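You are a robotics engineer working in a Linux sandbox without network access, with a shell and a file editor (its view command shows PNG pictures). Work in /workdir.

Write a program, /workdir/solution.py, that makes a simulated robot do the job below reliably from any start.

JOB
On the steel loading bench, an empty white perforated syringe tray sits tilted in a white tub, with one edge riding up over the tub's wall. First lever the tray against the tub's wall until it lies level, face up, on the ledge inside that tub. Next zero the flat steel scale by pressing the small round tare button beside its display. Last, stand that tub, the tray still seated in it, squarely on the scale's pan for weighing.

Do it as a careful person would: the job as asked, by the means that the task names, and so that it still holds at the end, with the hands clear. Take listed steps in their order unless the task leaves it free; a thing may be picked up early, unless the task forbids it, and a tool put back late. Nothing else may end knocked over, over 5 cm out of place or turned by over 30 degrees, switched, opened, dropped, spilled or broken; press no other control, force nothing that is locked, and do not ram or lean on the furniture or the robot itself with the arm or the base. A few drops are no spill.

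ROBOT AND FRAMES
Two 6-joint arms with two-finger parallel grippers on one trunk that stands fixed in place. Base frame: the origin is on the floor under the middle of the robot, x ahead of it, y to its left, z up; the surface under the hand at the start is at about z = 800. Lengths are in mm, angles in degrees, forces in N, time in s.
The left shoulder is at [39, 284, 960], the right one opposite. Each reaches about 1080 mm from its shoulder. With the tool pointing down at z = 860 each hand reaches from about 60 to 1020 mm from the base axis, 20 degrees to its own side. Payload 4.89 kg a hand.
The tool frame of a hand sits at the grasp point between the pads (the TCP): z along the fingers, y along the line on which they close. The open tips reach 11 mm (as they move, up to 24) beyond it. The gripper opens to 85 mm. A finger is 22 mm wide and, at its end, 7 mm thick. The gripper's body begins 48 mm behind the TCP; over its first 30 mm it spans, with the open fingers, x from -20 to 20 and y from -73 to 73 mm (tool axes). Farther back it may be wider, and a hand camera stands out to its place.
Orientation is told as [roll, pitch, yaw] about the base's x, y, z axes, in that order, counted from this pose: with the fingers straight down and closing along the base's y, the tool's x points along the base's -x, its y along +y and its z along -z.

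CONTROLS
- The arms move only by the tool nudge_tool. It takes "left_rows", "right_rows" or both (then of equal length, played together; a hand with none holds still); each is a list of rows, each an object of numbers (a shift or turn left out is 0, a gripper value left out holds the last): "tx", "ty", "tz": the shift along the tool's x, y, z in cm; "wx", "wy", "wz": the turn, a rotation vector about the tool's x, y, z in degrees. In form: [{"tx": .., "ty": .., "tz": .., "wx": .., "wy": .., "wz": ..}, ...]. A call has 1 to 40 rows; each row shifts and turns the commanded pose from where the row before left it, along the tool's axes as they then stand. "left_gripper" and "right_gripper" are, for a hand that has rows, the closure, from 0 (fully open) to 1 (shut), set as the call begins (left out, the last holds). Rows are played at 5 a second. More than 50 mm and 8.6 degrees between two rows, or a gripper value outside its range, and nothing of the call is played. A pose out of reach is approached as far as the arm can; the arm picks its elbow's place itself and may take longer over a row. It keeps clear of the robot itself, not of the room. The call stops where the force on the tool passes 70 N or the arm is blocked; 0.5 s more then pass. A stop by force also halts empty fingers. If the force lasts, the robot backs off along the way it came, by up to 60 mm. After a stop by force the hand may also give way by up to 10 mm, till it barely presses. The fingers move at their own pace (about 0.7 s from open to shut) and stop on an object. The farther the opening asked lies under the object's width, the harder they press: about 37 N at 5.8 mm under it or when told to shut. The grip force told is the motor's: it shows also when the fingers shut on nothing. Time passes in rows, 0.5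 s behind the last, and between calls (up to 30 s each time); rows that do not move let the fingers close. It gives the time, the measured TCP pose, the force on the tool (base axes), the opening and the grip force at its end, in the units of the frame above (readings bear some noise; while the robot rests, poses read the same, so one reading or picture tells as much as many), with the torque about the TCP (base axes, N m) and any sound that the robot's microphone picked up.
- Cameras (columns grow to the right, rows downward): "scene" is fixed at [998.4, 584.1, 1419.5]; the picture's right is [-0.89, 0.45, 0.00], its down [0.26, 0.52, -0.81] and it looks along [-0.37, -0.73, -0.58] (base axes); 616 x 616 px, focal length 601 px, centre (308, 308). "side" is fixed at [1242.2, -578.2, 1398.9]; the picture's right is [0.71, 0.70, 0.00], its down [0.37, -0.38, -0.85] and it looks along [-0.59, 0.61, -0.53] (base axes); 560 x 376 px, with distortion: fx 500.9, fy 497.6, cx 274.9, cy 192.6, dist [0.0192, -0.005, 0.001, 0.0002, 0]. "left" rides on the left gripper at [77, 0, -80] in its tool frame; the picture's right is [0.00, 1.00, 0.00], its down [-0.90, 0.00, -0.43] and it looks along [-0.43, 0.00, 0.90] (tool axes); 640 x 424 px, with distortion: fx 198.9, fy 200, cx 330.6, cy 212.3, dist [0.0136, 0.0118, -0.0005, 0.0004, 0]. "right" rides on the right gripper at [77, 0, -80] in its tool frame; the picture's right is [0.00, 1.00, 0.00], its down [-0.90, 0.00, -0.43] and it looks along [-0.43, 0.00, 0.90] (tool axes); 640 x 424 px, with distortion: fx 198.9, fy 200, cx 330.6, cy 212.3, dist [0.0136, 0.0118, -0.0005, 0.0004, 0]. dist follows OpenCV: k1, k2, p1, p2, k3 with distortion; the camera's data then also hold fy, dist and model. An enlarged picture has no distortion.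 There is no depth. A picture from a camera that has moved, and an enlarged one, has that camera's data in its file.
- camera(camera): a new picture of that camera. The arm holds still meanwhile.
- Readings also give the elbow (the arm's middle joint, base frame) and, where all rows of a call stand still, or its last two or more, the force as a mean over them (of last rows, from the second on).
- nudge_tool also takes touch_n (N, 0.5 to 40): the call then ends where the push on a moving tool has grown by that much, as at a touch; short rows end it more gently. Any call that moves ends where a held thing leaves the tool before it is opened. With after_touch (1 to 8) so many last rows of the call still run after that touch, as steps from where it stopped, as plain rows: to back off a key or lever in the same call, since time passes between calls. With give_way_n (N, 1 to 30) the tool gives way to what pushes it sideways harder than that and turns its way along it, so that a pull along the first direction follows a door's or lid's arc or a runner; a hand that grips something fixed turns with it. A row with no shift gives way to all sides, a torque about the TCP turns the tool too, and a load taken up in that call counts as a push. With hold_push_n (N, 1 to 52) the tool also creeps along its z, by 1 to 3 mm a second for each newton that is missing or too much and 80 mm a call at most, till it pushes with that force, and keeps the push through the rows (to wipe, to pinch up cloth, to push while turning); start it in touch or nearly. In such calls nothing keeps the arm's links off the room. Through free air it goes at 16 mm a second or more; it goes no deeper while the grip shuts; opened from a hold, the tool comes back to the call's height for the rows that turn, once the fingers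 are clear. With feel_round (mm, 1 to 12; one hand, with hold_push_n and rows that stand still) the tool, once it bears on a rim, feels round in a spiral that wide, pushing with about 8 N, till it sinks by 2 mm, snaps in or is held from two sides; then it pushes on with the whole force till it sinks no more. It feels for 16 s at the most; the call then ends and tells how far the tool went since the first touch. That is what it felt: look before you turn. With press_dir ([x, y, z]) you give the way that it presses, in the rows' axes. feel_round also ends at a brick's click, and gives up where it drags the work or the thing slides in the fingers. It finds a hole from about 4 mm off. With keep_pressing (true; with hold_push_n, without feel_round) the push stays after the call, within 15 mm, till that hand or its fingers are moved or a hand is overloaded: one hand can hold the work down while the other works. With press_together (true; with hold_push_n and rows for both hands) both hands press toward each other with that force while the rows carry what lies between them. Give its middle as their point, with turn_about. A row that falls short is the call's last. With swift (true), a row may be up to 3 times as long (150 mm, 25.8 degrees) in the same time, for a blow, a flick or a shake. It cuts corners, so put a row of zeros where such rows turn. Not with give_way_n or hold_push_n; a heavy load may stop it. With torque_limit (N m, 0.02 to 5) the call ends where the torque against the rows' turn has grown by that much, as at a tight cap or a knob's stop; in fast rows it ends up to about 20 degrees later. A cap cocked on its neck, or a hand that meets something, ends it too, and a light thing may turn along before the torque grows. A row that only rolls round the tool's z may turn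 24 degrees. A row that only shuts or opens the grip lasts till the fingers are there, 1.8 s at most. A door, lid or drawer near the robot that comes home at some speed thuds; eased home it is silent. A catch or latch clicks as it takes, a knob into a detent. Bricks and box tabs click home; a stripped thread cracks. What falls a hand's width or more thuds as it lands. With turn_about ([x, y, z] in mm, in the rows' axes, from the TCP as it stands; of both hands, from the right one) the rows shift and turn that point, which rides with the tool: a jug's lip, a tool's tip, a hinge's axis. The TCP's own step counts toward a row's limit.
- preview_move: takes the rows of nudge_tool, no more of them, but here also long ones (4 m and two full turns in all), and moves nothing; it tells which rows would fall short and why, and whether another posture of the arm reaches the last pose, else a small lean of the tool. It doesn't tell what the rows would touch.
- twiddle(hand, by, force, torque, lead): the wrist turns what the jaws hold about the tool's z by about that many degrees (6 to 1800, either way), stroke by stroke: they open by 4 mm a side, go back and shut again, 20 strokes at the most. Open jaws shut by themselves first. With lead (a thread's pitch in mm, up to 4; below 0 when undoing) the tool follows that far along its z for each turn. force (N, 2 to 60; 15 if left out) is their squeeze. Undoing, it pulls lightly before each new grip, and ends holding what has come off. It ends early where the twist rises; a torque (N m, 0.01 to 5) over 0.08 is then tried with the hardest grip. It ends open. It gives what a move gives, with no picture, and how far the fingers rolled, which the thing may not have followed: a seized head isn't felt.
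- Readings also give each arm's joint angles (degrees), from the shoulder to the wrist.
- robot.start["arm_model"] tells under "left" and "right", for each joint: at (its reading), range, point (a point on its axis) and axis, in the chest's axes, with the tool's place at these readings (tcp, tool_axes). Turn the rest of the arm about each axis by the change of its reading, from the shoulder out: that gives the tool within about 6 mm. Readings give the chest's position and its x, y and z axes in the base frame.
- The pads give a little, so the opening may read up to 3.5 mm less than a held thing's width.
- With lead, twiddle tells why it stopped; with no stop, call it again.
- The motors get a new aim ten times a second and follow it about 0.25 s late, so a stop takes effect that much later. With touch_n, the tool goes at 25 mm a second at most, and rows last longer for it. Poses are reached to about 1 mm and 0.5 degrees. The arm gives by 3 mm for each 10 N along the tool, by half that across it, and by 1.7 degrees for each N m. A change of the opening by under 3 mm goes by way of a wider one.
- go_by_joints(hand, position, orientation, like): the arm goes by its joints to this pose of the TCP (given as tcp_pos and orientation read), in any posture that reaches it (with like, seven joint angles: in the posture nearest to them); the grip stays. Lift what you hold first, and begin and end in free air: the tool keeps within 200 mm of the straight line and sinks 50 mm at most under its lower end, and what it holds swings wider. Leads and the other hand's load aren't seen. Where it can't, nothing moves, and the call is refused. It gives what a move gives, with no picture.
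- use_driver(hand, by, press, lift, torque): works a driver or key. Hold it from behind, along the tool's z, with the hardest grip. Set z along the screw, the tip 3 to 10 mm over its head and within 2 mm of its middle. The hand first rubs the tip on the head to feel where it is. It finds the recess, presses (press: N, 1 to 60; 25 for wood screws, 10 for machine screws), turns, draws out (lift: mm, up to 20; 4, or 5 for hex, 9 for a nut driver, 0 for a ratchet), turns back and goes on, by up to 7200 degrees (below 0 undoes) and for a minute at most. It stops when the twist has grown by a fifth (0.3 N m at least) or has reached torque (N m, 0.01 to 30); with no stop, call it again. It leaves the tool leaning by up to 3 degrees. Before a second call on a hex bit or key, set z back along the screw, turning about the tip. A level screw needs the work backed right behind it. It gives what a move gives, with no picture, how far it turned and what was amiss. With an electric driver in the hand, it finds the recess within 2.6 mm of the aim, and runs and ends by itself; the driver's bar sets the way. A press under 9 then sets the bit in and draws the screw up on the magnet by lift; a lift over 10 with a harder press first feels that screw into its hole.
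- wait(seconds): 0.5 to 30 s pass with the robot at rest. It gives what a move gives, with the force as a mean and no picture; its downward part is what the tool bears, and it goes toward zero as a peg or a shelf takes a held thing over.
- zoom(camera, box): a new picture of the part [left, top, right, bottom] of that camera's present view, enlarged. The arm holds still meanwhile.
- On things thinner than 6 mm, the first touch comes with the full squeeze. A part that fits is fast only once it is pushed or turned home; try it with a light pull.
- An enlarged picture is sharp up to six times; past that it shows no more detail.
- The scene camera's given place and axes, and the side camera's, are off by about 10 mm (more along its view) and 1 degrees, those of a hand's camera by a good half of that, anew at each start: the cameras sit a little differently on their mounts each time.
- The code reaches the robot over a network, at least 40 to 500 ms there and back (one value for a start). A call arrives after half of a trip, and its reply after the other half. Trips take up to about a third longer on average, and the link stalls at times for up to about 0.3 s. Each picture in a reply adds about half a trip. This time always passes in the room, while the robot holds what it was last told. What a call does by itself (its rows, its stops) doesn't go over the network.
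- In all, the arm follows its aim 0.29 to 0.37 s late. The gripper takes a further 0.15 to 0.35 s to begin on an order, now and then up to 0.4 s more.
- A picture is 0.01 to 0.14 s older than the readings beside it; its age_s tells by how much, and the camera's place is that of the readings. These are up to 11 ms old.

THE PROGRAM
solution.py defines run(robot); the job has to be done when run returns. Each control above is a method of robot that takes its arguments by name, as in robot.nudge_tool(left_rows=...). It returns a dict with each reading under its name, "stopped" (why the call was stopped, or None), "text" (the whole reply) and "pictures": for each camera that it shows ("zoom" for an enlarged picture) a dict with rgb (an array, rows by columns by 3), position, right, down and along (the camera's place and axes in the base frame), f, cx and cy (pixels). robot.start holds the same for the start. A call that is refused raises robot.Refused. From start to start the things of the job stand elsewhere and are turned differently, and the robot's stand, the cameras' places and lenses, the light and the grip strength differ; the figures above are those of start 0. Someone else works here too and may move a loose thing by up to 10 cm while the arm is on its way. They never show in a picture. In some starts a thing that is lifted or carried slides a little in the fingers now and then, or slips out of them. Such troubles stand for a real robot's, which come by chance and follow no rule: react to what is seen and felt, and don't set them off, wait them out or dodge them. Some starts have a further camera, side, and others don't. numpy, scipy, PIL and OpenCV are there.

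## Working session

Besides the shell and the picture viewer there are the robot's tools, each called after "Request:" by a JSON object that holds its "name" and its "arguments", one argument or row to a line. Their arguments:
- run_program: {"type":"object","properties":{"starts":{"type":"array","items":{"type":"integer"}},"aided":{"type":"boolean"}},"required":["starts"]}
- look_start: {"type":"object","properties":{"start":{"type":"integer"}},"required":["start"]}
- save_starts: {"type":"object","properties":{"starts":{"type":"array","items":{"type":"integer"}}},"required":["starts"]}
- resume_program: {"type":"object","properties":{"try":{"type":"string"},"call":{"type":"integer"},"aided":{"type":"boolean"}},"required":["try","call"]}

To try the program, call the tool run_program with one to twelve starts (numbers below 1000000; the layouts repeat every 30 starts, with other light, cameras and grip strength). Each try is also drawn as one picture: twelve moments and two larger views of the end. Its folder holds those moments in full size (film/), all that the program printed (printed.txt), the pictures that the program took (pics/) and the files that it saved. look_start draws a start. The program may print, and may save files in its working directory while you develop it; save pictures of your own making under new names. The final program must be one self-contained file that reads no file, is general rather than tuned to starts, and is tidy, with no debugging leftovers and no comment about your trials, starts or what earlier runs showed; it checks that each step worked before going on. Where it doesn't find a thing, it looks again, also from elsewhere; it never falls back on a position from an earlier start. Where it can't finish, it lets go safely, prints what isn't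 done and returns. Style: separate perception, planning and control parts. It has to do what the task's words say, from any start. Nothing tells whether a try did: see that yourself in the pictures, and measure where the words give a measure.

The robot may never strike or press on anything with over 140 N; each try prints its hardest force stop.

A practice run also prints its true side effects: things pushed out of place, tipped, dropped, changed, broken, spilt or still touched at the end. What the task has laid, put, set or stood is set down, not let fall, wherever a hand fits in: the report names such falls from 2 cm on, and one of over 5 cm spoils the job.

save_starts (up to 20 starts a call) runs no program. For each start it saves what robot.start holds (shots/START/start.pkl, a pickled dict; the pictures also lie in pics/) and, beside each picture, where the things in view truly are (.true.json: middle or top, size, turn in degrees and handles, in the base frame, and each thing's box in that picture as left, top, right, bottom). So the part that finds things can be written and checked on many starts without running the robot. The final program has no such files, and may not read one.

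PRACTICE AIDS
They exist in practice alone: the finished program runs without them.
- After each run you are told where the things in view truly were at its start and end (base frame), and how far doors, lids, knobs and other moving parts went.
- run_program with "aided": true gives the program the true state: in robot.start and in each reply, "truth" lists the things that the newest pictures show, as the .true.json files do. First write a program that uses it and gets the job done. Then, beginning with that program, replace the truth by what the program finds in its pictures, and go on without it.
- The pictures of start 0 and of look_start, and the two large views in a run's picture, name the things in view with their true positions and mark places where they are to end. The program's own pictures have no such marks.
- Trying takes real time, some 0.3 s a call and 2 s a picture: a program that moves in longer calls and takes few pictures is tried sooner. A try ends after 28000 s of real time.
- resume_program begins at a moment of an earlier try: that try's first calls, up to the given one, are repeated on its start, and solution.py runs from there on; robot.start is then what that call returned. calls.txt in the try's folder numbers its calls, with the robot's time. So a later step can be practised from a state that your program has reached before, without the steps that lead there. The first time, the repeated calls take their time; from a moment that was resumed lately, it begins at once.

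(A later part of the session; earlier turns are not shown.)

```bash
cd /workdir && cat src/c_scale.py src/d_plan.py
```

```text
# ---- The scale -----------------------------------------------------------------------

def outline_points(outline, margin=0.0, inset=0.0, count=12):
    """Points along the four sides of a rectangle grown by margin, short of its corners."""
    x0, x1, y0, y1 = outline
    xs, ys = np.linspace(x0 + inset, x1 - inset, count), np.linspace(y0 + inset, y1 - inset, count)
    sides = [(x0 - margin, ys), (x1 + margin, ys), (xs, y0 - margin), (xs, y1 + margin)]
    return np.array([np.stack(np.broadcast_arrays(x, y, 0.0), axis=-1) for x, y in sides])


def greenness(patch):
    return patch.colour[..., 1] - 0.5 * (patch.colour[..., 0] + patch.colour[..., 2])


def correlation(samples, template):
    samples, template = samples - samples.mean(axis=-1, keepdims=True), template - template.mean()
    return samples @ template / (np.linalg.norm(samples, axis=-1) * np.linalg.norm(template) + 1e-9)


def spot_scale(view, near, half_size):
    """The rough pose of the best pair of a dark spot and a pale green window with print, or None."""
    patch = Patch(view, shift(*near), half_size, 1.0)
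    green, grey = patch.blurred(greenness(patch), 2.0), patch.blurred(patch.grey, 1.0)
    hollows = cv2.morphologyEx(grey, cv2.MORPH_BLACKHAT, cv2.getStructuringElement(cv2.MORPH_ELLIPSE, (29, 29)))
    spots = patch.blurred(hollows, 6.0) - patch.blurred(hollows, 14.0)
    strip = np.array([(x, y, 0.0) for x in range(-22, 23, 4) for y in range(-60, 61, 4)])
    window = ((abs(strip[:, 0]) < 12) & (abs(strip[:, 1]) < 30)).astype(float)
    printed = (abs(strip[:, 0]) < 8) & (abs(strip[:, 1]) < 18)
    placings = [turn("z", yaw) @ shift(*-BUTTON) for yaw in range(-180, 180, 2)]
    strips = np.array([apply(placing, strip + DISPLAY_MIDDLE) for placing in placings])
    best, best_score = None, 0.0
    for button in patch.peaks(spots, 8.0, 0.03)[:250]:
        tint = patch.sample(green, strips + button)
        match = correlation(tint, window)
        index = np.argmax(match)
        shade = patch.sample(grey, strips[index] + button)
        ink = np.median(shade[window > 0]) - shade[printed].min()
        score = match[index] + min(patch.sample(spots, button[None])[0], 0.15)
        if match[index] > 0.62 and ink > 0.06 and np.median(tint[index][window > 0]) < 0.18 and score > best_score:
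            best, best_score = shift(*button) @ placings[index], score
    return None if best is None else patch.frame @ best


def refine_scale(view, pose):
    """Centres the button, then turns the scale about it till its edges fit; None if they don't."""
    patch = Patch(view, pose @ shift(*BUTTON), 22.0, 0.4)
    discs = np.max([patch.dark_discs(BUTTON_RADIUS * size) for size in (0.94, 1.0, 1.06)], axis=0)
    centre, fit = patch.peak_near(discs, np.zeros(3), 6.0)
    if fit < 0.3:
        return None
    patch = Patch(view, pose @ shift(*centre), (200.0, 150.0), 0.8)
    gradients = [patch.edges(patch.colour[..., channel], 0.02) for channel in range(3)]
    across = [patch.blurred(np.mean([abs(pair[axis]) for pair in gradients], axis=0), 0.8) for axis in (0, 1)]
    outlines = outline_points(DISPLAY_OUTLINE, inset=2.0, count=30), outline_points(SCALE_OUTLINE, -0.5, 25.0, 60)

    def edge_fit(candidate):
        return np.mean([patch.sample(across[index // 2], apply(candidate, side)).mean()
                        for outline in outlines for index, side in enumerate(outline)])

    best = max((shift(*BUTTON) @ turn("z", yaw) @ shift(*-BUTTON) for yaw in np.arange(-6.0, 6.0, 0.1)),
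               key=edge_fit)
    return patch.frame @ best if edge_fit(best) > 0.15 else None


def find_scale(view, near, half_size):
    """The scale's pose, if the view shows it round a point at the height of its pan."""
    rough = spot_scale(view, near, half_size)
    return None if rough is None else refine_scale(view, rough)


def display_reads_zero(view, scale):
    """Whether the display shows just a ring-shaped digit and its unit; None if it can't be read."""
    patch = Patch(view, scale @ shift(*DISPLAY_MIDDLE), (11.5, 29.0), 0.25)
    ground, ink = np.percentile(patch.grey, [70, 2])
    if ground - ink < 0.15 or not patch.seen.all():
        return None
    labels, count = ndimage.label(patch.grey < (ground + ink) / 2 + 0.1 * (ground - ink))
    glyphs = [labels == label for label in range(1, count + 1)]
    glyphs = [glyph for glyph in glyphs if glyph.sum() * patch.step ** 2 > 5.0]
    if len(glyphs) < 2:
        return None
    digit = max(glyphs, key=lambda glyph: np.nonzero(glyph)[1].mean())
    eyes, eye_count = ndimage.label(ndimage.binary_fill_holes(digit) & ~digit)
    return bool(len(glyphs) == 2 and eye_count == 1
                and np.ptp(np.nonzero(eyes)[0]) > 0.5 * np.ptp(np.nonzero(digit)[0]))


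# ======================================================================================
# Planning
# ======================================================================================

SIDE = {"left": 1.0, "right": -1.0}
UPPER_ARM, FOREARM, WRIST_LINK, WRIST_OFFSET, WRIST_TO_TCP = 425.0, 392.0, 100.0, 134.0, 242.0
SPAN_LIMITS = (200.0, 803.0)          # of upper arm and forearm together
ROLL_LIMIT = 160.0
BODY_CLEARANCE = 305.0                # between shoulder and wrist
ARM_CLEARANCE = 150.0                 # between the middle lines of the two arms

LOOK_ABOVE_AXIS = 14.0                # keeps what a hand looks at clear of its fingers
GRIP_DEPTH = 22.5                     # finger tips under the rim, still above the tray's plate
GRIP_ENTRY = 14.5                     # so much higher, the tips are above the tray's block
GRIP_HOVER = 40.0
CARRY_HEIGHT = 46.0                   # the tub's underside above the bench
RUN_IN = 260.0                        # the tub comes in along the scale's axis from this far
PAN_MIDDLE = np.zeros(3)

GripOption = namedtuple("GripOption", "cost grip poses")


def tool_attitude(yaw, lean=0.0):
    """Fingers down and leaning forward along yaw, with the camera behind them."""
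    return turn("z", yaw) @ turn("y", -lean) @ TOOL_DOWN


def rest_pose(hand):
    return shift(420.0, 560.0 * SIDE[hand], NOMINAL_BENCH_Z + 330.0) @ tool_attitude(0.0)


class Arms:
    """What the two arms reach with their elbows up."""

    def __init__(self, start):
        chest = np.array(start["chest position"])
        self.base = {hand: chest + start["arm_model"][hand]["point"][0] for hand in HANDS}

    def bearing(self, hand, point):
        return np.degrees(np.arctan2(point[1] - self.base[hand][1], point[0] - self.base[hand][0]))

    def nearest_first(self, point):
        return sorted(HANDS, key=lambda hand: np.linalg.norm(point - self.base[hand]))

    def skeleton(self, hand, pose):
        """The arm's middle line from shoulder to TCP, or None if the pose is out of reach."""
        base, along = self.base[hand], pose[:3, 2]
        wrist = pose[:3, 3] - WRIST_TO_TCP * along
        radius = np.linalg.norm((wrist - base)[:2])
        if radius < 1.3 * WRIST_OFFSET or np.linalg.norm(wrist - base) < BODY_CLEARANCE:
            return None
        heading = self.bearing(hand, wrist) + SIDE[hand] * np.degrees(np.arcsin(WRIST_OFFSET / radius))
        ahead, normal, up = turn("z", heading)[:3, :3].T
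        link = np.cross(along, normal)
        link /= np.linalg.norm(link)
        knuckle = wrist - WRIST_LINK * link
        out, rise = (knuckle - base) @ ahead, (knuckle - base) @ up
        span = np.hypot(out, rise)
        if not SPAN_LIMITS[0] < span < SPAN_LIMITS[1] or -pose[:3, 0] @ link < np.cos(np.radians(ROLL_LIMIT)):
            return None
        slope = np.arctan2(rise, out) + np.arccos((span ** 2 + UPPER_ARM ** 2 - FOREARM ** 2) / (2 * span * UPPER_ARM))
        elbow = base + UPPER_ARM * (np.cos(slope) * ahead + np.sin(slope) * up)
        inward = -SIDE[hand] * WRIST_OFFSET * normal
        return np.array([base + inward, elbow + inward, elbow, knuckle - inward, knuckle, wrist, pose[:3, 3]])

    def reaches(self, hand, *poses):
        return all(self.skeleton(hand, pose) is not None for pose in poses)

    def fit_together(self, *poses):
        """Whether both hands reach their poses with room between the arms."""
        lines = [self.skeleton(hand, pose) for hand, pose in zip(HANDS, poses)]
        if any(line is None for line in lines):
            return False
        left, right = (np.linspace(line[:-1], line[1:], 9).reshape(-1, 3) for line in lines)
        return cdist(left, right).min() > ARM_CLEARANCE

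    def free_paths(self, starts, goals, stride=45.0, swing=7.0):
        """Straight paths of equal length on which no wrist rolls past its end."""
        ends = {}
        for hand in goals:
            ends[hand] = []
            for pose in (starts[hand], goals[hand]):
                angles = Rotation.from_matrix((pose @ TOOL_DOWN)[:3, :3]).as_euler("xyz", degrees=True)
                bearing = self.bearing(hand, pose[:3, 3])
                angles[2] = bearing + wrapped(angles[2] - bearing)
                ends[hand].append(np.r_[pose[:3, 3], angles])
        count = 1 + int(max(max(np.linalg.norm((b - a)[:3]) / stride, np.linalg.norm((b - a)[3:]) / swing)
                            for a, b in ends.values()))
        steps = {hand: np.linspace(*ends[hand], count + 1)[1:] for hand in goals}
        return {hand: [shift(*step[:3]) @ turn("xyz", step[3:]) @ TOOL_DOWN for step in steps[hand]] for hand in goals}


def plan_look(arms, hand, target, swing, slant, distance):
    """A tool pose whose camera sees the target from about this side, slant and distance."""
    for share, extra in itertools.product((1.0, 0.5, 0.0), (0.0, 1.0, 2.0, 3.0, 4.0)):
        yaw = arms.bearing(hand, target) + share * swing
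        angle = min(slant + 10.0 * extra, 55.0)
        camera = target - (distance + 40.0 * extra) * tool_attitude(yaw, angle)[:3, 2]
        lean = angle + LOOK_ABOVE_AXIS - HAND_CAMERA_PITCH
        pose = shift(*camera) @ tool_attitude(yaw, lean) @ shift(*-HAND_CAMERA_AT)
        if arms.reaches(hand, pose):
            return pose
    return None


def plan_calibration(arms, middle, twist):
    """Hands and poses that view the tray from sides different enough to tell how the cameras sit.

    The nearer hand looks first and last, so its views disagree if the tray is moved meanwhile.
    """
    near, far = arms.nearest_first(middle)
    for hand, swing, slant, aside in ((near, -45, 42, 0), (far, 0, 32, 0), (far, 0, 50, 0),
                                      (near, 0, 25, -70), (near, 0, 25, 70), (near, 45, 42, 0)):
        target = middle + aside * turn("z", arms.bearing(hand, middle))[:3, 1]
        pose = plan_look(arms, hand, target, swing + twist, slant, 270.0)
        if pose is not None:
            yield hand, pose


def downhill(tray):
    return tray if tray[2, 0] <= 0 else tray @ HALF_TURN


def low_edge(tray):
    """The middle of the tray's lower edge, which rests on the ledge."""
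    return apply(downhill(tray), [TRAY_HALF_LENGTH, 0.0, -TRAY_HEIGHT])


def plan_lever(arms, tray, overrun):
    """The hand, hover pose and stroke that work the tray over the wall onto the ledge.

    The shut fingers bear on the raised end of the block. The tray's underside stays on the
    wall and its low edge on the ledge, so it turns about the wall as it goes.
    """
    tray = downhill(tray)
    ledge = shift(*low_edge(tray)) @ turn("z", yaw_of(tray))
    rise = RIM_HEIGHT - LEDGE_HEIGHT
    last = np.sqrt((2 * TRAY_HALF_LENGTH) ** 2 - rise ** 2)
    from_wall = min(rise / np.tan(max(np.arcsin(-tray[2, 0]), 0.01)), last)
    contact = [-TRAY_HALF_LENGTH - BLOCK_HALF_LENGTH, 0.0, TRAY_HEIGHT - BLOCK_HEIGHT + 6.5]
    tips = [apply(shift(travel) @ turn("y", np.degrees(np.arctan2(rise, from_wall + travel))), contact)
            for travel in np.arange(0.0, last - from_wall + overrun, 3.0)]
    tips.insert(0, tips[0] + [-8.0, 0.0, 8.0 * rise / from_wall])
    for hand in arms.nearest_first(tray[:3, 3]):
        ahead = abs(wrapped(yaw_of(tray) - arms.bearing(hand, tray[:3, 3]))) < 110.0
        tool = shift(-FINGER_HALF_WIDTH, 0.0, TIP_REACH) @ tool_attitude(0.0 if ahead else 180.0)
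        stroke = [ledge @ shift(*tip) @ tool for tip in tips]
        hover = shift(z=45.0) @ stroke[0]
        if arms.reaches(hand, hover, shift(z=45.0) @ stroke[-1]):
            return hand, hover, stroke
    return None


def plan_press(arms, scale):
    """The hand, its hover pose and the pose at which its shut finger tips just touch the button."""
    button = apply(scale @ shift(z=BUTTON_HEIGHT), BUTTON)
    for lean, hand in itertools.product((0.0, 12.0, 24.0), arms.nearest_first(button)):
        heel = FINGER_HALF_WIDTH if lean else 0.0
        pose = shift(*button) @ tool_attitude(arms.bearing(hand, button), lean) @ shift(-heel, 0.0, -TIP_REACH)
        hover = shift(z=90.0) @ pose
        if arms.reaches(hand, hover, pose):
            return hand, hover, pose
    return None


def tub_under(tray):
    """The pose of the tub in which this tray is seated."""
    return tray @ shift(z=-SEATED_HEIGHT)


def tray_in(tub):
    return tub @ shift(z=SEATED_HEIGHT)


def rim_grip(hand, along, lean):
    """The tool's pose, in the tub's frame, astride the long wall on that hand's side."""
    lowest = TIP_REACH * np.cos(np.radians(lean)) + FINGER_HALF_WIDTH * abs(np.sin(np.radians(lean)))
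    return shift(along, SIDE[hand] * RIM_HALF_SPACING, RIM_HEIGHT - GRIP_DEPTH + lowest) @ tool_attitude(0.0, lean)


def backed_off(grip):
    return shift(z=GRIP_ENTRY) @ grip @ shift(z=-GRIP_HOVER)


def grip_depth(grip):
    """How far the finger tips reach under the rim."""
    return RIM_HEIGHT - min(apply(grip, [side * FINGER_HALF_WIDTH, 0.0, TIP_REACH])[2] for side in (-1, 1))


def carry_route(tub, scale, spot):
    """The tub's waypoints to above a spot in the scale's frame, clear of what flanks the scale."""
    relative = between(scale, tub)
    x, y = relative[:2, 3]
    in_line = x > -RUN_IN and abs(y - spot[1]) < 60.0 and abs(yaw_of(relative)) < 25.0
    entry = shift(min(x, spot[0]), spot[1]) if in_line else shift(-RUN_IN)
    height = scale[2, 3] - SCALE_HEIGHT + CARRY_HEIGHT
    return [level_pose(pose, height) for pose in (tub, scale @ entry, scale @ shift(*spot))]


def grip_options(arms, hand, waypoints):
    """The rim grips with which this hand can follow the tub, each with the tool's poses on the way."""
    path = waypoints[:1] + subdivide(waypoints, 80.0, 15.0)
    for along, lean in itertools.product(range(0, -91, -15), range(0, 36, 7)):
        grip = rim_grip(hand, along, lean)
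        poses = [backed_off(path[-1] @ grip), backed_off(path[0] @ grip)] + [pose @ grip for pose in path]
        if arms.reaches(hand, *poses):
            yield GripOption(abs(along) / 2 + abs(lean - 14) / 10, grip, poses)


def plan_carry(arms, tub, scale, spot):
    """The tub's pose, either way round, and the two rim grips that take it to the spot; or None."""
    plans = []
    for frame in (tub, tub @ HALF_TURN):
        swing = abs(yaw_of(between(scale, frame)))
        if swing < 135.0:
            waypoints = [frame, *carry_route(frame, scale, spot), scale @ shift(*spot)]
            pairs = itertools.product(*(grip_options(arms, hand, waypoints) for hand in HANDS))
            plans += [(left.cost + right.cost + swing / 5, frame, left, right) for left, right in pairs]
    for _, frame, left, right in sorted(plans, key=lambda plan: plan[0]):
        if all(arms.fit_together(*poses) for poses in zip(left.poses, right.poses)):
            return frame, {"left": left.grip, "right": right.grip}
    return None


def plan_drag(arms, tub, scale, spot):
    """The tub's pose, one hand's grip, and a place nearby from which both hands can carry it; or None."""
    hand = arms.nearest_first(tub[:3, 3])[0]
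    tub = min((tub, tub @ HALF_TURN), key=lambda frame: abs(yaw_of(between(scale, frame))))
    toward = (scale @ shift(-RUN_IN) - tub)[:2, 3]
    for share in (0.25, 0.5, 0.75, 1.0):
        goal = shift(*(share * 160.0 * toward / np.linalg.norm(toward))) @ tub
        goal = goal @ turn("z", share * yaw_of(between(tub, scale)))
        options = list(grip_options(arms, hand, [tub, goal]))
        if options and all(plan_carry(arms, blend(tub, goal, part), scale, spot) for part in (0.7, 1.0)):
            return tub, {hand: min(options, key=lambda option: option.cost).grip}, goal
    return None
```

```bash
cd /workdir && cat src/e_ctrl.py src/f_job.py
```

```text
# ======================================================================================
# Control
# ======================================================================================

MOST_ROWS = 40
WIDE_STRADDLE = 32.0
NARROW_STRADDLE = 17.0                # the inner finger fits between the wall and the tray's block
RIM_GAPS = (7.0, 16.0)                # what the opening reads with the flange in the fingers
LEAST_GRIP_DEPTH = 7.0


class Failure(Exception):
    """A step that could not be done."""


class Hands:
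    """Plays tool poses as rows and keeps track of the commanded poses."""

    def __init__(self, robot, arms):
        self.robot, self.arms = robot, arms
        self.readings = robot.start
        self.aim = {hand: self.measured(hand) for hand in HANDS}
        self.clicks = 0

    def measured(self, hand):
        place, angles = self.readings[hand + "_tcp_pos"], self.readings[hand + "_orientation"]
        return shift(*place) @ turn("xyz", angles) @ TOOL_DOWN

    def holds_rim(self, hand):
        gap, squeeze = self.readings[hand + "_finger_gap"], self.readings[hand + "_grip_force"]
        return RIM_GAPS[0] < gap < RIM_GAPS[1] and squeeze > 5.0

    def rows(self, paths):
        def row(first, second):
            step = to_vector(between(first, second)) / [10, 10, 10, 1, 1, 1]
            return dict(zip(("tx", "ty", "tz", "wx", "wy", "wz"), step.tolist()))

        return {hand + "_rows": list(map(row, [self.aim[hand], *path], path)) for hand, path in paths.items()}

    def can_play(self, paths):
        sparse = {hand: path[::-1 - len(path) // MOST_ROWS][::-1] for hand, path in paths.items()}
        return "fall short" not in self.robot.preview_move(**self.rows(sparse))["text"]

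    def play(self, paths, opening=None, **options):
        """Plays equally long lists of poses. Tells whether the hands got to their ends."""
        if opening is not None:
            options.update({hand + "_gripper": 1.0 - opening / FULL_OPENING for hand in paths})
        for first in range(0, max(map(len, paths.values())), MOST_ROWS):
            part = {hand: path[first:first + MOST_ROWS] for hand, path in paths.items()}
            self.readings = self.robot.nudge_tool(**self.rows(part), **options)
            self.clicks += "click" in str(self.readings.get("heard"))
            arrived = not self.readings["stopped"]
            played_in_full = arrived and "after_touch" not in options
            for hand, path in part.items():
                reached = self.measured(hand)
                self.aim[hand] = path[-1] if played_in_full else nearest_on_path([self.aim[hand], *path], reached)
                if differ(self.aim[hand], reached, 10.0, 4.0):
                    self.aim[hand], arrived = reached, False
            if not arrived:
                return False
        return True

    def straight(self, goals, stride, **options):
        count = max(step_count(self.aim[hand], goal, stride, 4.0) for hand, goal in goals.items())
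        return self.play({hand: [blend(self.aim[hand], goal, (index + 1) / count) for index in range(count)]
                          for hand, goal in goals.items()}, **options)

    def lift(self, hands, height, stride, **options):
        return self.straight({hand: shift(z=height) @ self.aim[hand] for hand in hands}, stride, **options)

    def set_opening(self, hands, opening):
        self.play({hand: [self.aim[hand]] * 5 for hand in hands}, opening)

    def travel(self, goals, opening=None):
        """Goes through free air and comes to rest."""
        for _ in range(3):
            paths = self.arms.free_paths(self.aim, goals)
            if self.play({hand: path + path[-1:] * 2 for hand, path in paths.items()}, opening):
                return
            if self.readings["stopped"]:
                break
        raise Failure("a hand could not get to its place")

    def rise(self, hands, height):
        """Lifts the hands that are under this height, drawing back those that are stretched out."""
        goals = {}
        for hand in hands:
            pose = self.aim[hand]
            if pose[2, 3] < height - 1.0:
                back = -turn("z", self.arms.bearing(hand, pose[:3, 3]))[:2, 0]
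                tries = [shift(*(back * distance), height - pose[2, 3]) @ pose for distance in range(0, 121, 15)]
                goals[hand] = next((goal for goal in tries if self.arms.reaches(hand, goal)), tries[0])
        if goals:
            self.straight(goals, 25.0)

    def park(self, hands=HANDS):
        away = [hand for hand in hands if differ(self.aim[hand], rest_pose(hand), 5.0, 5.0)]
        if away:
            self.rise(away, NOMINAL_BENCH_Z + 220.0)
            self.travel({hand: rest_pose(hand) for hand in away})

    def travel_alone(self, hand, goal, opening):
        """Moves the other hand out of the way and comes to the goal from above."""
        self.park([other for other in HANDS if other != hand])
        self.rise([hand], NOMINAL_BENCH_Z + 190.0)
        self.travel({hand: goal}, opening)


class Carrier:
    """Holds the tub by its long walls and moves it as one body."""

    def __init__(self, hands, grips):
        self.hands, self.grips = hands, grips

    def pose(self):
        """Where the tub is, if it has not slid in the fingers."""
        poses = [self.hands.aim[hand] @ np.linalg.inv(grip) for hand, grip in self.grips.items()]
        return blend(poses[0], poses[-1], 0.5)

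    def holds(self):
        return all(self.hands.holds_rim(hand) and grip_depth(grip) > LEAST_GRIP_DEPTH
                   for hand, grip in self.grips.items())

    def allow_for_slide(self, seen_tub):
        """Takes the grips to be what a picture shows. Tells whether the tub had slid."""
        slid = differ(self.pose(), seen_tub, 3.0, 1.3)
        if slid:
            self.grips = {hand: between(seen_tub, self.hands.aim[hand]) for hand in self.grips}
        return slid

    def hover(self, tub):
        goals = {hand: backed_off(tub @ grip) for hand, grip in self.grips.items()}
        self.hands.park()
        self.hands.travel(goals, WIDE_STRADDLE)

    def take(self, tub):
        """Straddles the walls, narrows the fingers so that they pass the tray's block, and grips."""
        entries = {hand: shift(z=GRIP_ENTRY) @ tub @ grip for hand, grip in self.grips.items()}
        if not self.hands.straight(entries, 4.0, touch_n=5.0):
            return False
        self.hands.set_opening(self.grips, NARROW_STRADDLE)
        self.hands.lift(self.grips, -GRIP_ENTRY, 2.0, touch_n=5.0)
        self.hands.set_opening(self.grips, 0.0)
        return self.holds()

    def move(self, goal):
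        """Tells whether the tub got there and is still held well."""
        path = subdivide([self.pose(), goal, goal], 12.0, 3.0)
        paths = {hand: [pose @ grip for pose in path] for hand, grip in self.grips.items()}
        return self.holds() and self.hands.can_play(paths) and self.hands.play(paths) and self.holds()

    def set_down(self, pan_z):
        """Lowers what is held until it bears on something: slowly from just above the pan's height."""
        holders = [hand for hand in self.grips if self.hands.holds_rim(hand)]
        if holders:
            self.hands.lift(holders, min(pan_z + 8.0 - self.pose()[2, 3], 0.0), 3.0, touch_n=4.0)
            self.hands.lift(holders, -CARRY_HEIGHT, 0.8, touch_n=4.0)

    def let_go(self):
        self.hands.set_opening(self.grips, NARROW_STRADDLE)
        self.hands.lift(self.grips, GRIP_ENTRY, 4.0)
        self.hands.set_opening(self.grips, WIDE_STRADDLE)
        self.hands.straight({hand: self.hands.aim[hand] @ shift(z=-GRIP_HOVER) for hand in self.grips}, 10.0)


class Eyes:
    """Takes pictures, hands them to the perception and keeps the cameras' calibration."""

    def __init__(self, robot, arms, hands):
        self.robot, self.arms, self.hands = robot, arms, hands
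        self.mounts = {}
        self.bench_z = NOMINAL_BENCH_Z
        self.fixed = [camera for camera in ("scene", "side") if camera in robot.start["pictures"]]

    def view_of(self, camera, picture):
        return View(camera, picture, self.mounts.get(camera, np.eye(4)))

    def whole(self, camera):
        return self.view_of(camera, self.robot.camera(camera=camera)["pictures"][camera])

    def close_up(self, camera, target, radius):
        """An enlarged view of the surroundings of a point, or None if that is out of sight."""
        view = self.view_of(camera, self.robot.start["pictures"][camera])
        if camera in HANDS:
            view.pose = self.hands.measured(camera) @ HAND_CAMERA @ self.mounts.get(camera, np.eye(4))
        if not view.contains(view.project(target)):
            return None
        ring = [apply(turn("z", yaw), [radius, 0.0, z]) for yaw in range(0, 360, 30) for z in (-20.0, 20.0)]
        pixels, size = view.project(target + np.array(ring)), view.log_rgb.shape[1::-1]
        box = np.r_[np.maximum(pixels.min(axis=0), 0), np.minimum(pixels.max(axis=0), size)]
        return self.view_of(camera, self.robot.zoom(camera=camera, box=box.astype(int).tolist())["pictures"]["zoom"])

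    def aim_hand(self, hand, target, swing, slant, distance):
        pose = plan_look(self.arms, hand, target, swing, slant, distance)
        if pose is not None:
            self.hands.travel_alone(hand, pose, FULL_OPENING)
        return pose is not None

    def survey(self):
        """Views of the whole bench: from the fixed cameras first, then from the hands."""
        for camera in self.fixed:
            yield self.whole(camera)
        for x, y, slant in ((550.0, 200.0, 20.0), (800.0, 50.0, 30.0), (750.0, 400.0, 30.0)):
            for hand in HANDS:
                if self.aim_hand(hand, np.array([x, y * SIDE[hand], self.bench_z]), 0.0, slant, 480.0):
                    yield self.whole(hand)

    # ---- The tray --------------------------------------------------------------------

    def sight_tray(self, camera, near, radius=180.0):
        view = self.close_up(camera, near, radius)
        for sighting in find_trays(view, near, radius + 100.0) if view else []:
            if sighting.count >= 45 and np.linalg.norm(sighting.pose[:3, 3] - near) < 250.0:
                return sighting
        return None

    def search_tilted_tray(self):
        for view in self.survey():
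            for sighting in find_trays(view, (650.0, 0.0, self.bench_z + 105.0), (450.0, 800.0)):
                if sighting.count >= 70 and tilt_of(sighting.pose) > 5.0:
                    return sighting.pose
        raise Failure("no tilted tray was found")

    def calibrate_on_tray(self):
        """Views the tilted tray from several sides, learns how the cameras sit, and gives its pose."""
        for twist in (0.0, 15.0, -15.0, 30.0):
            middle = self.search_tilted_tray()[:3, 3]
            sightings, cameras = [], set()
            for hand, pose in plan_calibration(self.arms, middle, twist):
                self.hands.travel_alone(hand, pose, FULL_OPENING)
                wanted = [hand] + [camera for camera in self.fixed if camera not in cameras]
                sightings += filter(None, (self.sight_tray(camera, middle) for camera in wanted))
                cameras = {sighting.view.camera for sighting in sightings}
            result = calibrate(sightings) if cameras.issuperset(HANDS) else None
            if result:
                tray, self.mounts = result
                self.bench_z = low_edge(tray)[2] - LEDGE_HEIGHT
                return tray
            self.hands.park()
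        raise Failure("the views of the tray did not agree")

    def glance_at_tray(self, near, cameras):
        """The tray's pose from the first of these cameras that shows it, or None. No arm moves."""
        for camera in cameras:
            sighting = self.sight_tray(camera, near[:3, 3]) if camera in self.mounts else None
            if sighting:
                return facing(sighting, near[:3, 0]).pose
        return None

    def locate_tray(self, near):
        """Takes a hand's camera to where the tray is expected and measures its pose."""
        middle = near[:3, 3]
        for hand in self.arms.nearest_first(middle):
            for swing, slant, distance in ((0.0, 35.0, 280.0), (30.0, 25.0, 400.0), (-30.0, 25.0, 400.0)):
                if self.aim_hand(hand, middle, swing, slant, distance):
                    sighting = self.sight_tray(hand, middle, 0.7 * distance)
                    if sighting:
                        return sighting.pose
        raise Failure("the tray is out of sight")

    # ---- The scale -------------------------------------------------------------------

    def glance_at_scale(self, near, cameras):
        """The scale's pose from the first of these cameras that shows it, or None. No arm moves."""
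        middle = apply(near, (DISPLAY_MIDDLE + BUTTON) / 2)
        for camera in cameras:
            view = self.close_up(camera, middle, 170.0) if camera in self.mounts else None
            scale = find_scale(view, middle, 220.0) if view else None
            if scale is not None:
                return scale
        return None

    def inspect_scale(self, near):
        """Takes a hand's camera to where the display is expected; the scale's pose, or None."""
        button = apply(near, BUTTON)
        hand = self.arms.nearest_first(button)[0]
        for swing, slant in ((0.0, 25.0), (30.0, 40.0), (-30.0, 10.0)):
            scale = self.glance_at_scale(near, [hand]) if self.aim_hand(hand, button, swing, slant, 310.0) else None
            if scale is not None:
                return scale
        return None

    def locate_scale(self, near):
        """Measures the scale's pose, searching the bench if it is not where it last was."""
        scale = None if near is None else self.inspect_scale(near)
        if scale is not None:
            return scale
        self.hands.park()
        for view in self.survey():
            rough = spot_scale(view, (700.0, 0.0, self.bench_z + SCALE_HEIGHT), (450.0, 800.0))
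            scale = None if rough is None else self.inspect_scale(rough)
            if scale is not None:
                return scale
        raise Failure("the scale was not found")

    def display_shows_load(self, scale):
        """Whether the display can be read, and no camera reads zero on it."""
        middle, legible = apply(scale, DISPLAY_MIDDLE), False
        for camera in self.arms.nearest_first(middle)[:1] + self.fixed:
            view = self.close_up(camera, middle, 60.0) if camera in self.mounts else None
            zero = display_reads_zero(view, scale) if view else None
            if zero:
                return False
            legible = legible or zero is not None
        return legible


class Job:
    """The three steps, each repeated until a check shows that it worked."""

    def __init__(self, robot):
        self.arms = Arms(robot.start)
        self.hands = Hands(robot, self.arms)
        self.eyes = Eyes(robot, self.arms, self.hands)
        self.tray = None
        self.scale = None

    def tray_has_moved(self, cameras):
        """Looks whether the tray is still where it was measured, and notes where else it is."""
        seen = self.eyes.glance_at_tray(self.tray, cameras)
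        moved = seen is not None and differ(self.tray, seen, 4.0, 2.0)
        if moved:
            self.tray = seen
        return moved

    def scale_has_moved(self, cameras):
        """Looks whether the scale is still where it was measured, and notes where else it is."""
        seen = self.eyes.glance_at_scale(self.scale, cameras)
        moved = seen is not None and differ(self.scale @ shift(*BUTTON), seen @ shift(*BUTTON), 5.0, 2.5)
        if moved:
            self.scale = seen
        return moved

    # ---- Step 1: lever the tray onto the ledge ---------------------------------------

    def seat_tray(self):
        self.tray = self.eyes.calibrate_on_tray()
        for overrun in (7.0, 8.0, 10.0, 12.0):
            self.lever_once(overrun)
            self.tray = self.eyes.locate_tray(self.tray)
            if self.tray_lies_level(self.eyes.bench_z):
                return
        raise Failure("the tray still rides on the wall")

    def tray_lies_level(self, ground_z):
        """Whether the tray lies level on the ledge of a tub that stands at this height."""
        return tilt_of(self.tray) < 1.5 and abs(tub_under(self.tray)[2, 3] - ground_z) < 4.0

    def lever_once(self, overrun):
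        plan = plan_lever(self.arms, self.tray, overrun)
        if plan is None:
            raise Failure("the tray is out of reach")
        hand, hover, stroke = plan
        self.hands.travel_alone(hand, hover, 0.0)
        if self.tray_has_moved([*self.eyes.fixed, hand]):
            return
        if self.hands.straight({hand: stroke[0]}, 5.0, touch_n=5.0):
            self.hands.play({hand: stroke[1:]}, touch_n=10.0)
            self.tray = shift(*(self.hands.aim[hand] - stroke[1])[:3, 3]) @ self.tray

    # ---- Step 2: zero the scale ------------------------------------------------------

    def tare_scale(self):
        self.scale = self.eyes.locate_scale(self.scale)
        for push in (8.0, 8.0, 12.0, 16.0):
            clicks = self.hands.clicks
            self.press_once(push)
            self.scale = self.eyes.locate_scale(self.scale)
            if self.hands.clicks > clicks and not self.eyes.display_shows_load(self.scale):
                return
        raise Failure("the tare button did not take")

    def press_once(self, push):
        plan = plan_press(self.arms, self.scale)
        if plan is None:
            raise Failure("the tare button is out of reach")
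        hand, hover, contact = plan
        self.hands.travel_alone(hand, hover, 0.0)
        if self.scale_has_moved([hand, *self.eyes.fixed]):
            return
        if self.hands.straight({hand: shift(z=25.0) @ contact}, 10.0, touch_n=5.0):
            heights = [20.0, 15.0, 10.0, 7.0, *np.arange(5.0, -13.0, -1.0), -4.0, 8.0]
            self.hands.play({hand: [shift(z=height) @ contact for height in heights]}, touch_n=push, after_touch=2)

    # ---- Step 3: stand the tub on the pan --------------------------------------------

    def weigh_tub(self):
        """Stands the tub on the pan. If it came down on the button on its way, the scale is zeroed anew."""
        self.tray = self.eyes.locate_tray(self.tray)
        on_bench = between(self.scale, tub_under(self.tray))[:3, 3]
        for _ in range(3):
            clicks = self.hands.clicks
            self.move_tub(PAN_MIDDLE)
            if self.hands.clicks == clicks:
                return
            self.move_tub(on_bench)
            self.tare_scale()
        raise Failure("the tub keeps upsetting the scale's zero")

    def move_tub(self, spot):
        """Stands the tub, square to the scale, on a spot given in the scale's frame."""
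        for _ in range(8):
            plan = plan_carry(self.arms, tub_under(self.tray), self.scale, spot)
            if plan:
                self.carry_once(*plan, spot)
            else:
                self.drag_once(spot)
            self.hands.park()
            seen = self.eyes.inspect_scale(self.scale)
            self.scale = self.scale if seen is None else seen
            self.tray = self.eyes.locate_tray(self.tray)
            if self.tub_stands_at(self.scale @ shift(*spot)):
                return
        raise Failure("the tub does not stand squarely in its place")

    def tub_stands_at(self, place):
        offset = between(place, tub_under(self.tray))
        centred = np.all(abs(offset[:2, 3]) < 7.0)
        return centred and abs(wrapped(yaw_of(offset), 180.0)) < 3.0 and self.tray_lies_level(place[2, 3])

    def carry_once(self, tub, grips, spot):
        carrier = Carrier(self.hands, grips)
        carrier.hover(tub)
        if self.tray_has_moved([*grips, *self.eyes.fixed]):
            return
        try:
            route = carry_route(tub, self.scale, spot)
            if carrier.take(tub) and self.follow(carrier, route[:-1]):
                moved = self.scale_has_moved(self.eyes.fixed)
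                self.follow(carrier, carry_route(carrier.pose(), self.scale, spot) if moved else route[-1:])
        finally:
            self.put_down(carrier)

    def drag_once(self, spot):
        """Slides the tub along the bench to where both hands can take it."""
        plan = plan_drag(self.arms, tub_under(self.tray), self.scale, spot)
        if plan is None:
            raise Failure("the hands cannot take the tub to its place")
        tub, grips, goal = plan
        carrier = Carrier(self.hands, grips)
        carrier.hover(tub)
        try:
            if carrier.take(tub):
                carrier.move(goal)
        finally:
            self.put_down(carrier)

    def follow(self, carrier, route):
        """Carries the tub in short legs and looks after each how it hangs. False if the hold fails."""
        for waypoint in subdivide([carrier.pose(), *route], 135.0, 30.0):
            for _ in range(3):
                if not carrier.move(waypoint):
                    return False
                seen = self.eyes.glance_at_tray(tray_in(waypoint), [*HANDS, *self.eyes.fixed])
                if seen is None or not carrier.allow_for_slide(tub_under(seen)):
                    break
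        return True

    def put_down(self, carrier):
        carrier.set_down(self.scale[2, 3])
        self.tray = tray_in(level_pose(carrier.pose(), self.scale[2, 3]))
        carrier.let_go()


def run(robot):
    job = Job(robot)
    steps = {"seating the tray": job.seat_tray, "zeroing the scale": job.tare_scale,
             "standing the tub on the pan": job.weigh_tub}
    for index, step in enumerate(steps.values()):
        try:
            step()
        except (Failure, robot.Refused) as trouble:
            print(f"Not done: {', '.join(list(steps)[index:])} ({trouble}).")
            break
    else:
        print("The tray is seated, the scale is zeroed and the tub stands on its pan.")
    try:
        job.hands.park()
    except (Failure, robot.Refused) as trouble:
        print(f"Not done: drawing the hands back ({trouble}).")
```

Request:
{"name": "run_program", "arguments": {
  "starts": [130,161,192,223,254,285]
}}

```text
start 130: the program ran to its end; ended at 137 s after 80 calls; force stops 0; side effects: none; picture: runs/019_start130/film.png
truly, at the start (base frame, mm): empty syringe tray middle [368.0, -134.0, 900.0], turned 1.0 degrees; seat of tub A438 top [457.0, -132.0, 866.0], turned 1.0 degrees; tare button middle [693.0, 142.0, 819.0], slid to -0.0 (shut 0.0, open 2.0); empty syringe tub middle [457.0, -132.0, 848.0], turned 1.0 degrees; kitchen scale pan top [837.0, 220.0, 818.0], turned -90.0 degrees; sponge middle [509.0, 250.0, 816.0]; marker cap middle [822.0, -87.0, 808.0], turned 8.0 degrees; reject pot lid middle [940.0, -70.0, 916.0], turned -90.0 degrees; felt marker middle [815.0, -34.0, 808.0], turned 8.0 degrees; magnifying glass middle [514.0, 445.0, 809.0], turned -85.0 degrees; glass syringe middle [793.0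, -534.0, 854.0], turned -90.0 degrees; reject pot middle [940.0, -70.0, 859.0], turned -90.0 degrees
truly, at the end (base frame, mm): empty syringe tray middle [837.0, 221.0, 893.0], turned -1.0 degrees; seat of tub A438 top [839.0, 222.0, 884.0], turned -1.0 degrees; tare button middle [693.0, 142.0, 819.0], slid to -0.0 (shut 0.0, open 2.0); empty syringe tub middle [839.0, 222.0, 866.0], turned -1.0 degrees; kitchen scale pan top [837.0, 220.0, 818.0], turned -90.0 degrees; tip cap middle [577.0, -584.0, 808.0], turned -87.0 degrees; tip cap middle [577.0, -611.0, 808.0], turned -92.0 degrees; magnifying glass middle [514.0, 445.0, 809.0], turned -85.0 degrees; tip cap middle [577.0, -648.0, 808.0], turned -88.0 degrees; tip cap middle [577.0, -675.0, 808.0], turned -94.0 degrees; sound sample syringe middle [611.0, -582.0, 809.0], turned -87.0 degrees; steel sample dish middle [610.0, -630.0, 811.0], turned -90.0 degrees; sound sample syringe middle [611.0, -647.0, 809.0], turned -88.0 degrees; cracked sample syringe middle [611.0, -677.0, 809.0], turned -94.0 degrees; batch card middle [629.0, 470.0, 800.0], turned -86.0 degrees; wiping cloth middle [628.0, 668.0, 801.0], its own corners [[525.0, 768.0, 803.0], [526.0, 571.0, 801.0], [724.0, 571.0, 801.0], [723.0, 768.0, 802.0]], 100% lying open
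truly, parts that move: tare button slides from 0 (shut) to 2 (open) mm: -0 at the start, -0 to -0 on the way, -0 at the end; spray bottle trigger turns from 0 (shut) to 20 (open) degrees: -0 at the start, -0 to -0 on the way, -0 at the end
The tray is seated, the scale is zeroed and the tub stands on its pan.

start 161: the program ran to its end; ended at 154 s after 79 calls; force stops 0; side effects: none; picture: runs/019_start161/film.png
truly, at the start (base frame, mm): empty syringe tray middle [487.0, -57.0, 900.0], turned -1.0 degrees; seat of tub A438 top [576.0, -59.0, 866.0], turned -1.0 degrees; tare button middle [844.0, 86.0, 819.0], slid to -0.0 (shut 0.0, open 2.0); empty syringe tub middle [576.0, -59.0, 848.0], turned -1.0 degrees; kitchen scale pan top [988.0, 164.0, 818.0], turned -90.0 degrees; sponge middle [660.0, 194.0, 816.0]; magnifying glass middle [665.0, 389.0, 809.0], turned -85.0 degrees
truly, at the end (base frame, mm): empty syringe tray middle [990.0, 165.0, 893.0], turned 0.0 degrees; seat of tub A438 top [991.0, 165.0, 884.0], turned 0.0 degrees; tare button middle [844.0, 86.0, 819.0], slid to -0.0 (shut 0.0, open 2.0); empty syringe tub middle [991.0, 165.0, 866.0], turned 0.0 degrees; kitchen scale pan top [988.0, 164.0, 818.0], turned -90.0 degrees; tip cap middle [677.0, -583.0, 808.0], turned -87.0 degrees; tip cap middle [677.0, -611.0, 808.0], turned -92.0 degrees; sound sample syringe middle [711.0, -582.0, 809.0], turned -87.0 degrees; sound sample syringe middle [711.0, -612.0, 809.0], turned -92.0 degrees; steel sample dish middle [710.0, -630.0, 811.0], turned -90.0 degrees
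truly, parts that move: tare button slides from 0 (shut) to 2 (open) mm: -0 at the start, -0 to -0 on the way, -0 at the end
The tray is seated, the scale is zeroed and the tub stands on its pan.

start 192: the program ran to its end; ended at 161 s after 82 calls; force stops 0; side effects: none; picture: runs/019_start192/film.png
truly, at the start (base frame, mm): empty syringe tray middle [500.0, -230.0, 900.0], turned 58.0 degrees; seat of tub A438 top [547.0, -154.0, 866.0], turned 58.0 degrees; tare button middle [844.0, 92.0, 819.0], slid to -0.0 (shut 0.0, open 2.0); empty syringe tub middle [547.0, -154.0, 848.0], turned 58.0 degrees; kitchen scale pan top [988.0, 170.0, 818.0], turned -90.0 degrees; sponge middle [660.0, 200.0, 816.0]; magnifying glass middle [665.0, 395.0, 809.0], turned -85.0 degrees
truly, at the end (base frame, mm): empty syringe tray middle [987.0, 172.0, 893.0], turned 0.0 degrees; seat of tub A438 top [989.0, 175.0, 884.0], turned 0.0 degrees; tare button middle [844.0, 92.0, 819.0], slid to -0.0 (shut 0.0, open 2.0); empty syringe tub middle [989.0, 175.0, 866.0], turned 0.0 degrees; kitchen scale pan top [988.0, 170.0, 818.0], turned -90.0 degrees; tip cap middle [677.0, -583.0, 808.0], turned -87.0 degrees; tip cap middle [677.0, -611.0, 808.0], turned -92.0 degrees; tip cap middle [677.0, -648.0, 808.0], turned -88.0 degrees; tip cap middle [678.0, -674.0, 808.0], turned -94.0 degrees; sound sample syringe middle [711.0, -582.0, 809.0], turned -87.0 degrees; sound sample syringe middle [711.0, -612.0, 809.0], turned -92.0 degrees; steel sample dish middle [710.0, -630.0, 811.0], turned -90.0 degrees; sound sample syringe middle [711.0, -647.0, 809.0], turned -88.0 degrees; magnifying glass middle [665.0, 395.0, 809.0], turned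 -85.0 degrees
truly, parts that move: tare button slides from 0 (shut) to 2 (open) mm: -0 at the start, -0 to -0 on the way, -0 at the end
The tray is seated, the scale is zeroed and the tub stands on its pan.

start 223: the program ran to its end; ended at 153 s after 91 calls; force stops 0; side effects: none; picture: runs/019_start223/film.png
truly, at the start (base frame, mm): empty syringe tray middle [593.0, -223.0, 900.0], turned 173.0 degrees; seat of tub A438 top [505.0, -213.0, 866.0], turned 173.0 degrees; tare button middle [770.0, 142.0, 819.0], slid to -0.0 (shut 0.0, open 2.0); empty syringe tub middle [505.0, -213.0, 848.0], turned 173.0 degrees; kitchen scale pan top [914.0, 220.0, 818.0], turned -90.0 degrees; sponge middle [586.0, 250.0, 816.0]; magnifying glass middle [591.0, 445.0, 809.0], turned -85.0 degrees
truly, at the end (base frame, mm): empty syringe tray middle [914.0, 221.0, 893.0], turned -180.0 degrees; seat of tub A438 top [912.0, 221.0, 884.0], turned -180.0 degrees; tare button middle [770.0, 142.0, 819.0], slid to -0.0 (shut 0.0, open 2.0); empty syringe tub middle [912.0, 221.0, 866.0], turned -180.0 degrees; kitchen scale pan top [914.0, 220.0, 818.0], turned -90.0 degrees; tip cap middle [577.0, -584.0, 808.0], turned -87.0 degrees; tip cap middle [577.0, -611.0, 808.0], turned -92.0 degrees; tip cap middle [577.0, -648.0, 808.0], turned -88.0 degrees; tip cap middle [577.0, -675.0, 808.0], turned -94.0 degrees; sound sample syringe middle [611.0, -582.0, 809.0], turned -87.0 degrees; sound sample syringe middle [611.0, -612.0, 809.0], turned -92.0 degrees; steel sample dish middle [610.0, -630.0, 811.0], turned -90.0 degrees; sound sample syringe middle [611.0, -647.0, 809.0], turned -88.0 degrees; magnifying glass middle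 [591.0, 445.0, 809.0], turned -85.0 degrees; cracked sample syringe middle [611.0, -677.0, 809.0], turned -94.0 degrees; wiping cloth middle [628.0, 668.0, 801.0], its own corners [[525.0, 768.0, 803.0], [526.0, 571.0, 801.0], [724.0, 571.0, 801.0], [723.0, 768.0, 802.0]], 100% lying open
truly, parts that move: tare button slides from 0 (shut) to 2 (open) mm: -0 at the start, -0 to -0 on the way, -0 at the end; spray bottle trigger turns from 0 (shut) to 20 (open) degrees: -0 at the start, -0 to -0 on the way, -0 at the end
The tray is seated, the scale is zeroed and the tub stands on its pan.

start 254: the program ran to its end; ended at 148 s after 82 calls; force stops 0; side effects: none; picture: runs/019_start254/film.png
truly, at the start (base frame, mm): empty syringe tray middle [614.0, -183.0, 900.0], turned -66.0 degrees; seat of tub A438 top [651.0, -264.0, 866.0], turned -66.0 degrees; tare button middle [746.0, 92.0, 819.0], slid to -0.0 (shut 0.0, open 2.0); empty syringe tub middle [651.0, -264.0, 848.0], turned -66.0 degrees; kitchen scale pan top [890.0, 170.0, 818.0], turned -90.0 degrees; sponge middle [562.0, 200.0, 816.0]; magnifying glass middle [567.0, 395.0, 809.0], turned -85.0 degrees; batch card middle [682.0, 420.0, 800.0], turned -86.0 degrees; bench scale middle [872.0, 170.0, 809.0], turned -90.0 degrees; ink pad middle [837.0, 390.0, 808.0], turned -90.0 degrees; spray bottle trigger middle [970.0, 405.0, 1025.0], turned to -0.0 degrees (shut 0.0, open 20.0)
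truly, at the end (base frame, mm): empty syringe tray middle [888.0, 170.0, 893.0], turned 0.0 degrees; seat of tub A438 top [890.0, 170.0, 884.0], turned 0.0 degrees; tare button middle [746.0, 92.0, 819.0], slid to -0.0 (shut 0.0, open 2.0); empty syringe tub middle [890.0, 170.0, 866.0], turned 0.0 degrees; kitchen scale pan top [890.0, 170.0, 818.0], turned -90.0 degrees; tip cap middle [627.0, -634.0, 808.0], turned -87.0 degrees; tip cap middle [627.0, -661.0, 808.0], turned -92.0 degrees; magnifying glass middle [567.0, 395.0, 809.0], turned -85.0 degrees; tip cap middle [627.0, -698.0, 808.0], turned -88.0 degrees; sound sample syringe middle [661.0, -632.0, 809.0], turned -87.0 degrees; tip cap middle [627.0, -725.0, 808.0], turned -94.0 degrees; sound sample syringe middle [661.0, -662.0, 809.0], turned -92.0 degrees; wiping cloth middle [678.0, 618.0, 801.0], its own corners [[575.0, 718.0, 803.0], [576.0, 521.0, 801.0], [774.0, 521.0, 801.0], [773.0, 718.0, 802.0]], 100% lying open; steel sample dish middle [660.0, -680.0, 811.0], turned -90.0 degrees; sound sample syringe middle [661.0, -697.0, 809.0], turned -88.0 degrees; cracked sample syringe middle [661.0, -727.0, 809.0], turned -94.0 degrees
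truly, parts that move: tare button slides from 0 (shut) to 2 (open) mm: -0 at the start, -0 to -0 on the way, -0 at the end; spray bottle trigger turns from 0 (shut) to 20 (open) degrees: -0 at the start, -0 to -0 on the way, -0 at the end
The tray is seated, the scale is zeroed and the tub stands on its pan.

start 285: the program ran to its end; ended at 154 s after 82 calls; force stops 0; side effects: none; picture: runs/019_start285/film.png
truly, at the start (base frame, mm): empty syringe tray middle [575.0, -253.0, 900.0], turned 150.0 degrees; seat of tub A438 top [498.0, -209.0, 866.0], turned 150.0 degrees; tare button middle [794.0, 0.0, 819.0], slid to -0.0 (shut 0.0, open 2.0); empty syringe tub middle [498.0, -209.0, 848.0], turned 150.0 degrees; kitchen scale pan top [938.0, 78.0, 818.0], turned -90.0 degrees; sponge middle [610.0, 108.0, 816.0]; magnifying glass middle [615.0, 303.0, 809.0], turned -85.0 degrees; batch card middle [730.0, 328.0, 800.0], turned -86.0 degrees; ink pad middle [885.0, 298.0, 808.0], turned -90.0 degrees; tip cap middle [627.0, -683.0, 808.0], turned -87.0 degrees; sound sample syringe middle [661.0, -682.0, 809.0], turned -87.0 degrees; spray bottle trigger middle [1018.0, 312.0, 1025.0], turned to -0.0 degrees (shut 0.0, open 20.0); tip cap middle [627.0, -711.0, 808.0], turned -92.0 degrees; sound sample syringe middle [661.0, -712.0, 809.0], turned -92.0 degrees; bench scale middle [920.0, 78.0, 809.0], turned -90.0 degrees; rubber stamp middle [870.0, 428.0, 839.0], turned -90.0 degrees
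truly, at the end (base frame, mm): empty syringe tray middle [938.0, 78.0, 893.0], turned -180.0 degrees; seat of tub A438 top [936.0, 78.0, 884.0], turned -180.0 degrees; tare button middle [794.0, 0.0, 819.0], slid to -0.0 (shut 0.0, open 2.0); empty syringe tub middle [936.0, 78.0, 866.0], turned -180.0 degrees; kitchen scale pan top [938.0, 78.0, 818.0], turned -90.0 degrees; tip cap middle [627.0, -683.0, 808.0], turned -87.0 degrees; tip cap middle [627.0, -711.0, 808.0], turned -92.0 degrees; wiping cloth middle [678.0, 568.0, 801.0], its own corners [[575.0, 668.0, 803.0], [576.0, 471.0, 801.0], [774.0, 471.0, 801.0], [773.0, 669.0, 802.0]], 100% lying open; sound sample syringe middle [661.0, -682.0, 809.0], turned -87.0 degrees; tip cap middle [627.0, -748.0, 808.0], turned -88.0 degrees; sound sample syringe middle [661.0, -712.0, 809.0], turned -92.0 degrees; steel sample dish middle [660.0, -730.0, 811.0], turned -90.0 degrees; tip cap middle [628.0, -774.0, 808.0], turned -94.0 degrees; sound sample syringe middle [661.0, -747.0, 809.0], turned -88.0 degrees
truly, parts that move: tare button slides from 0 (shut) to 2 (open) mm: -0 at the start, -0 to -0 on the way, -0 at the end; spray bottle trigger turns from 0 (shut) to 20 (open) degrees: -0 at the start, -0 to -0 on the way, -0 at the end
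The tray is seated, the scale is zeroed and the tub stands on its pan.
```

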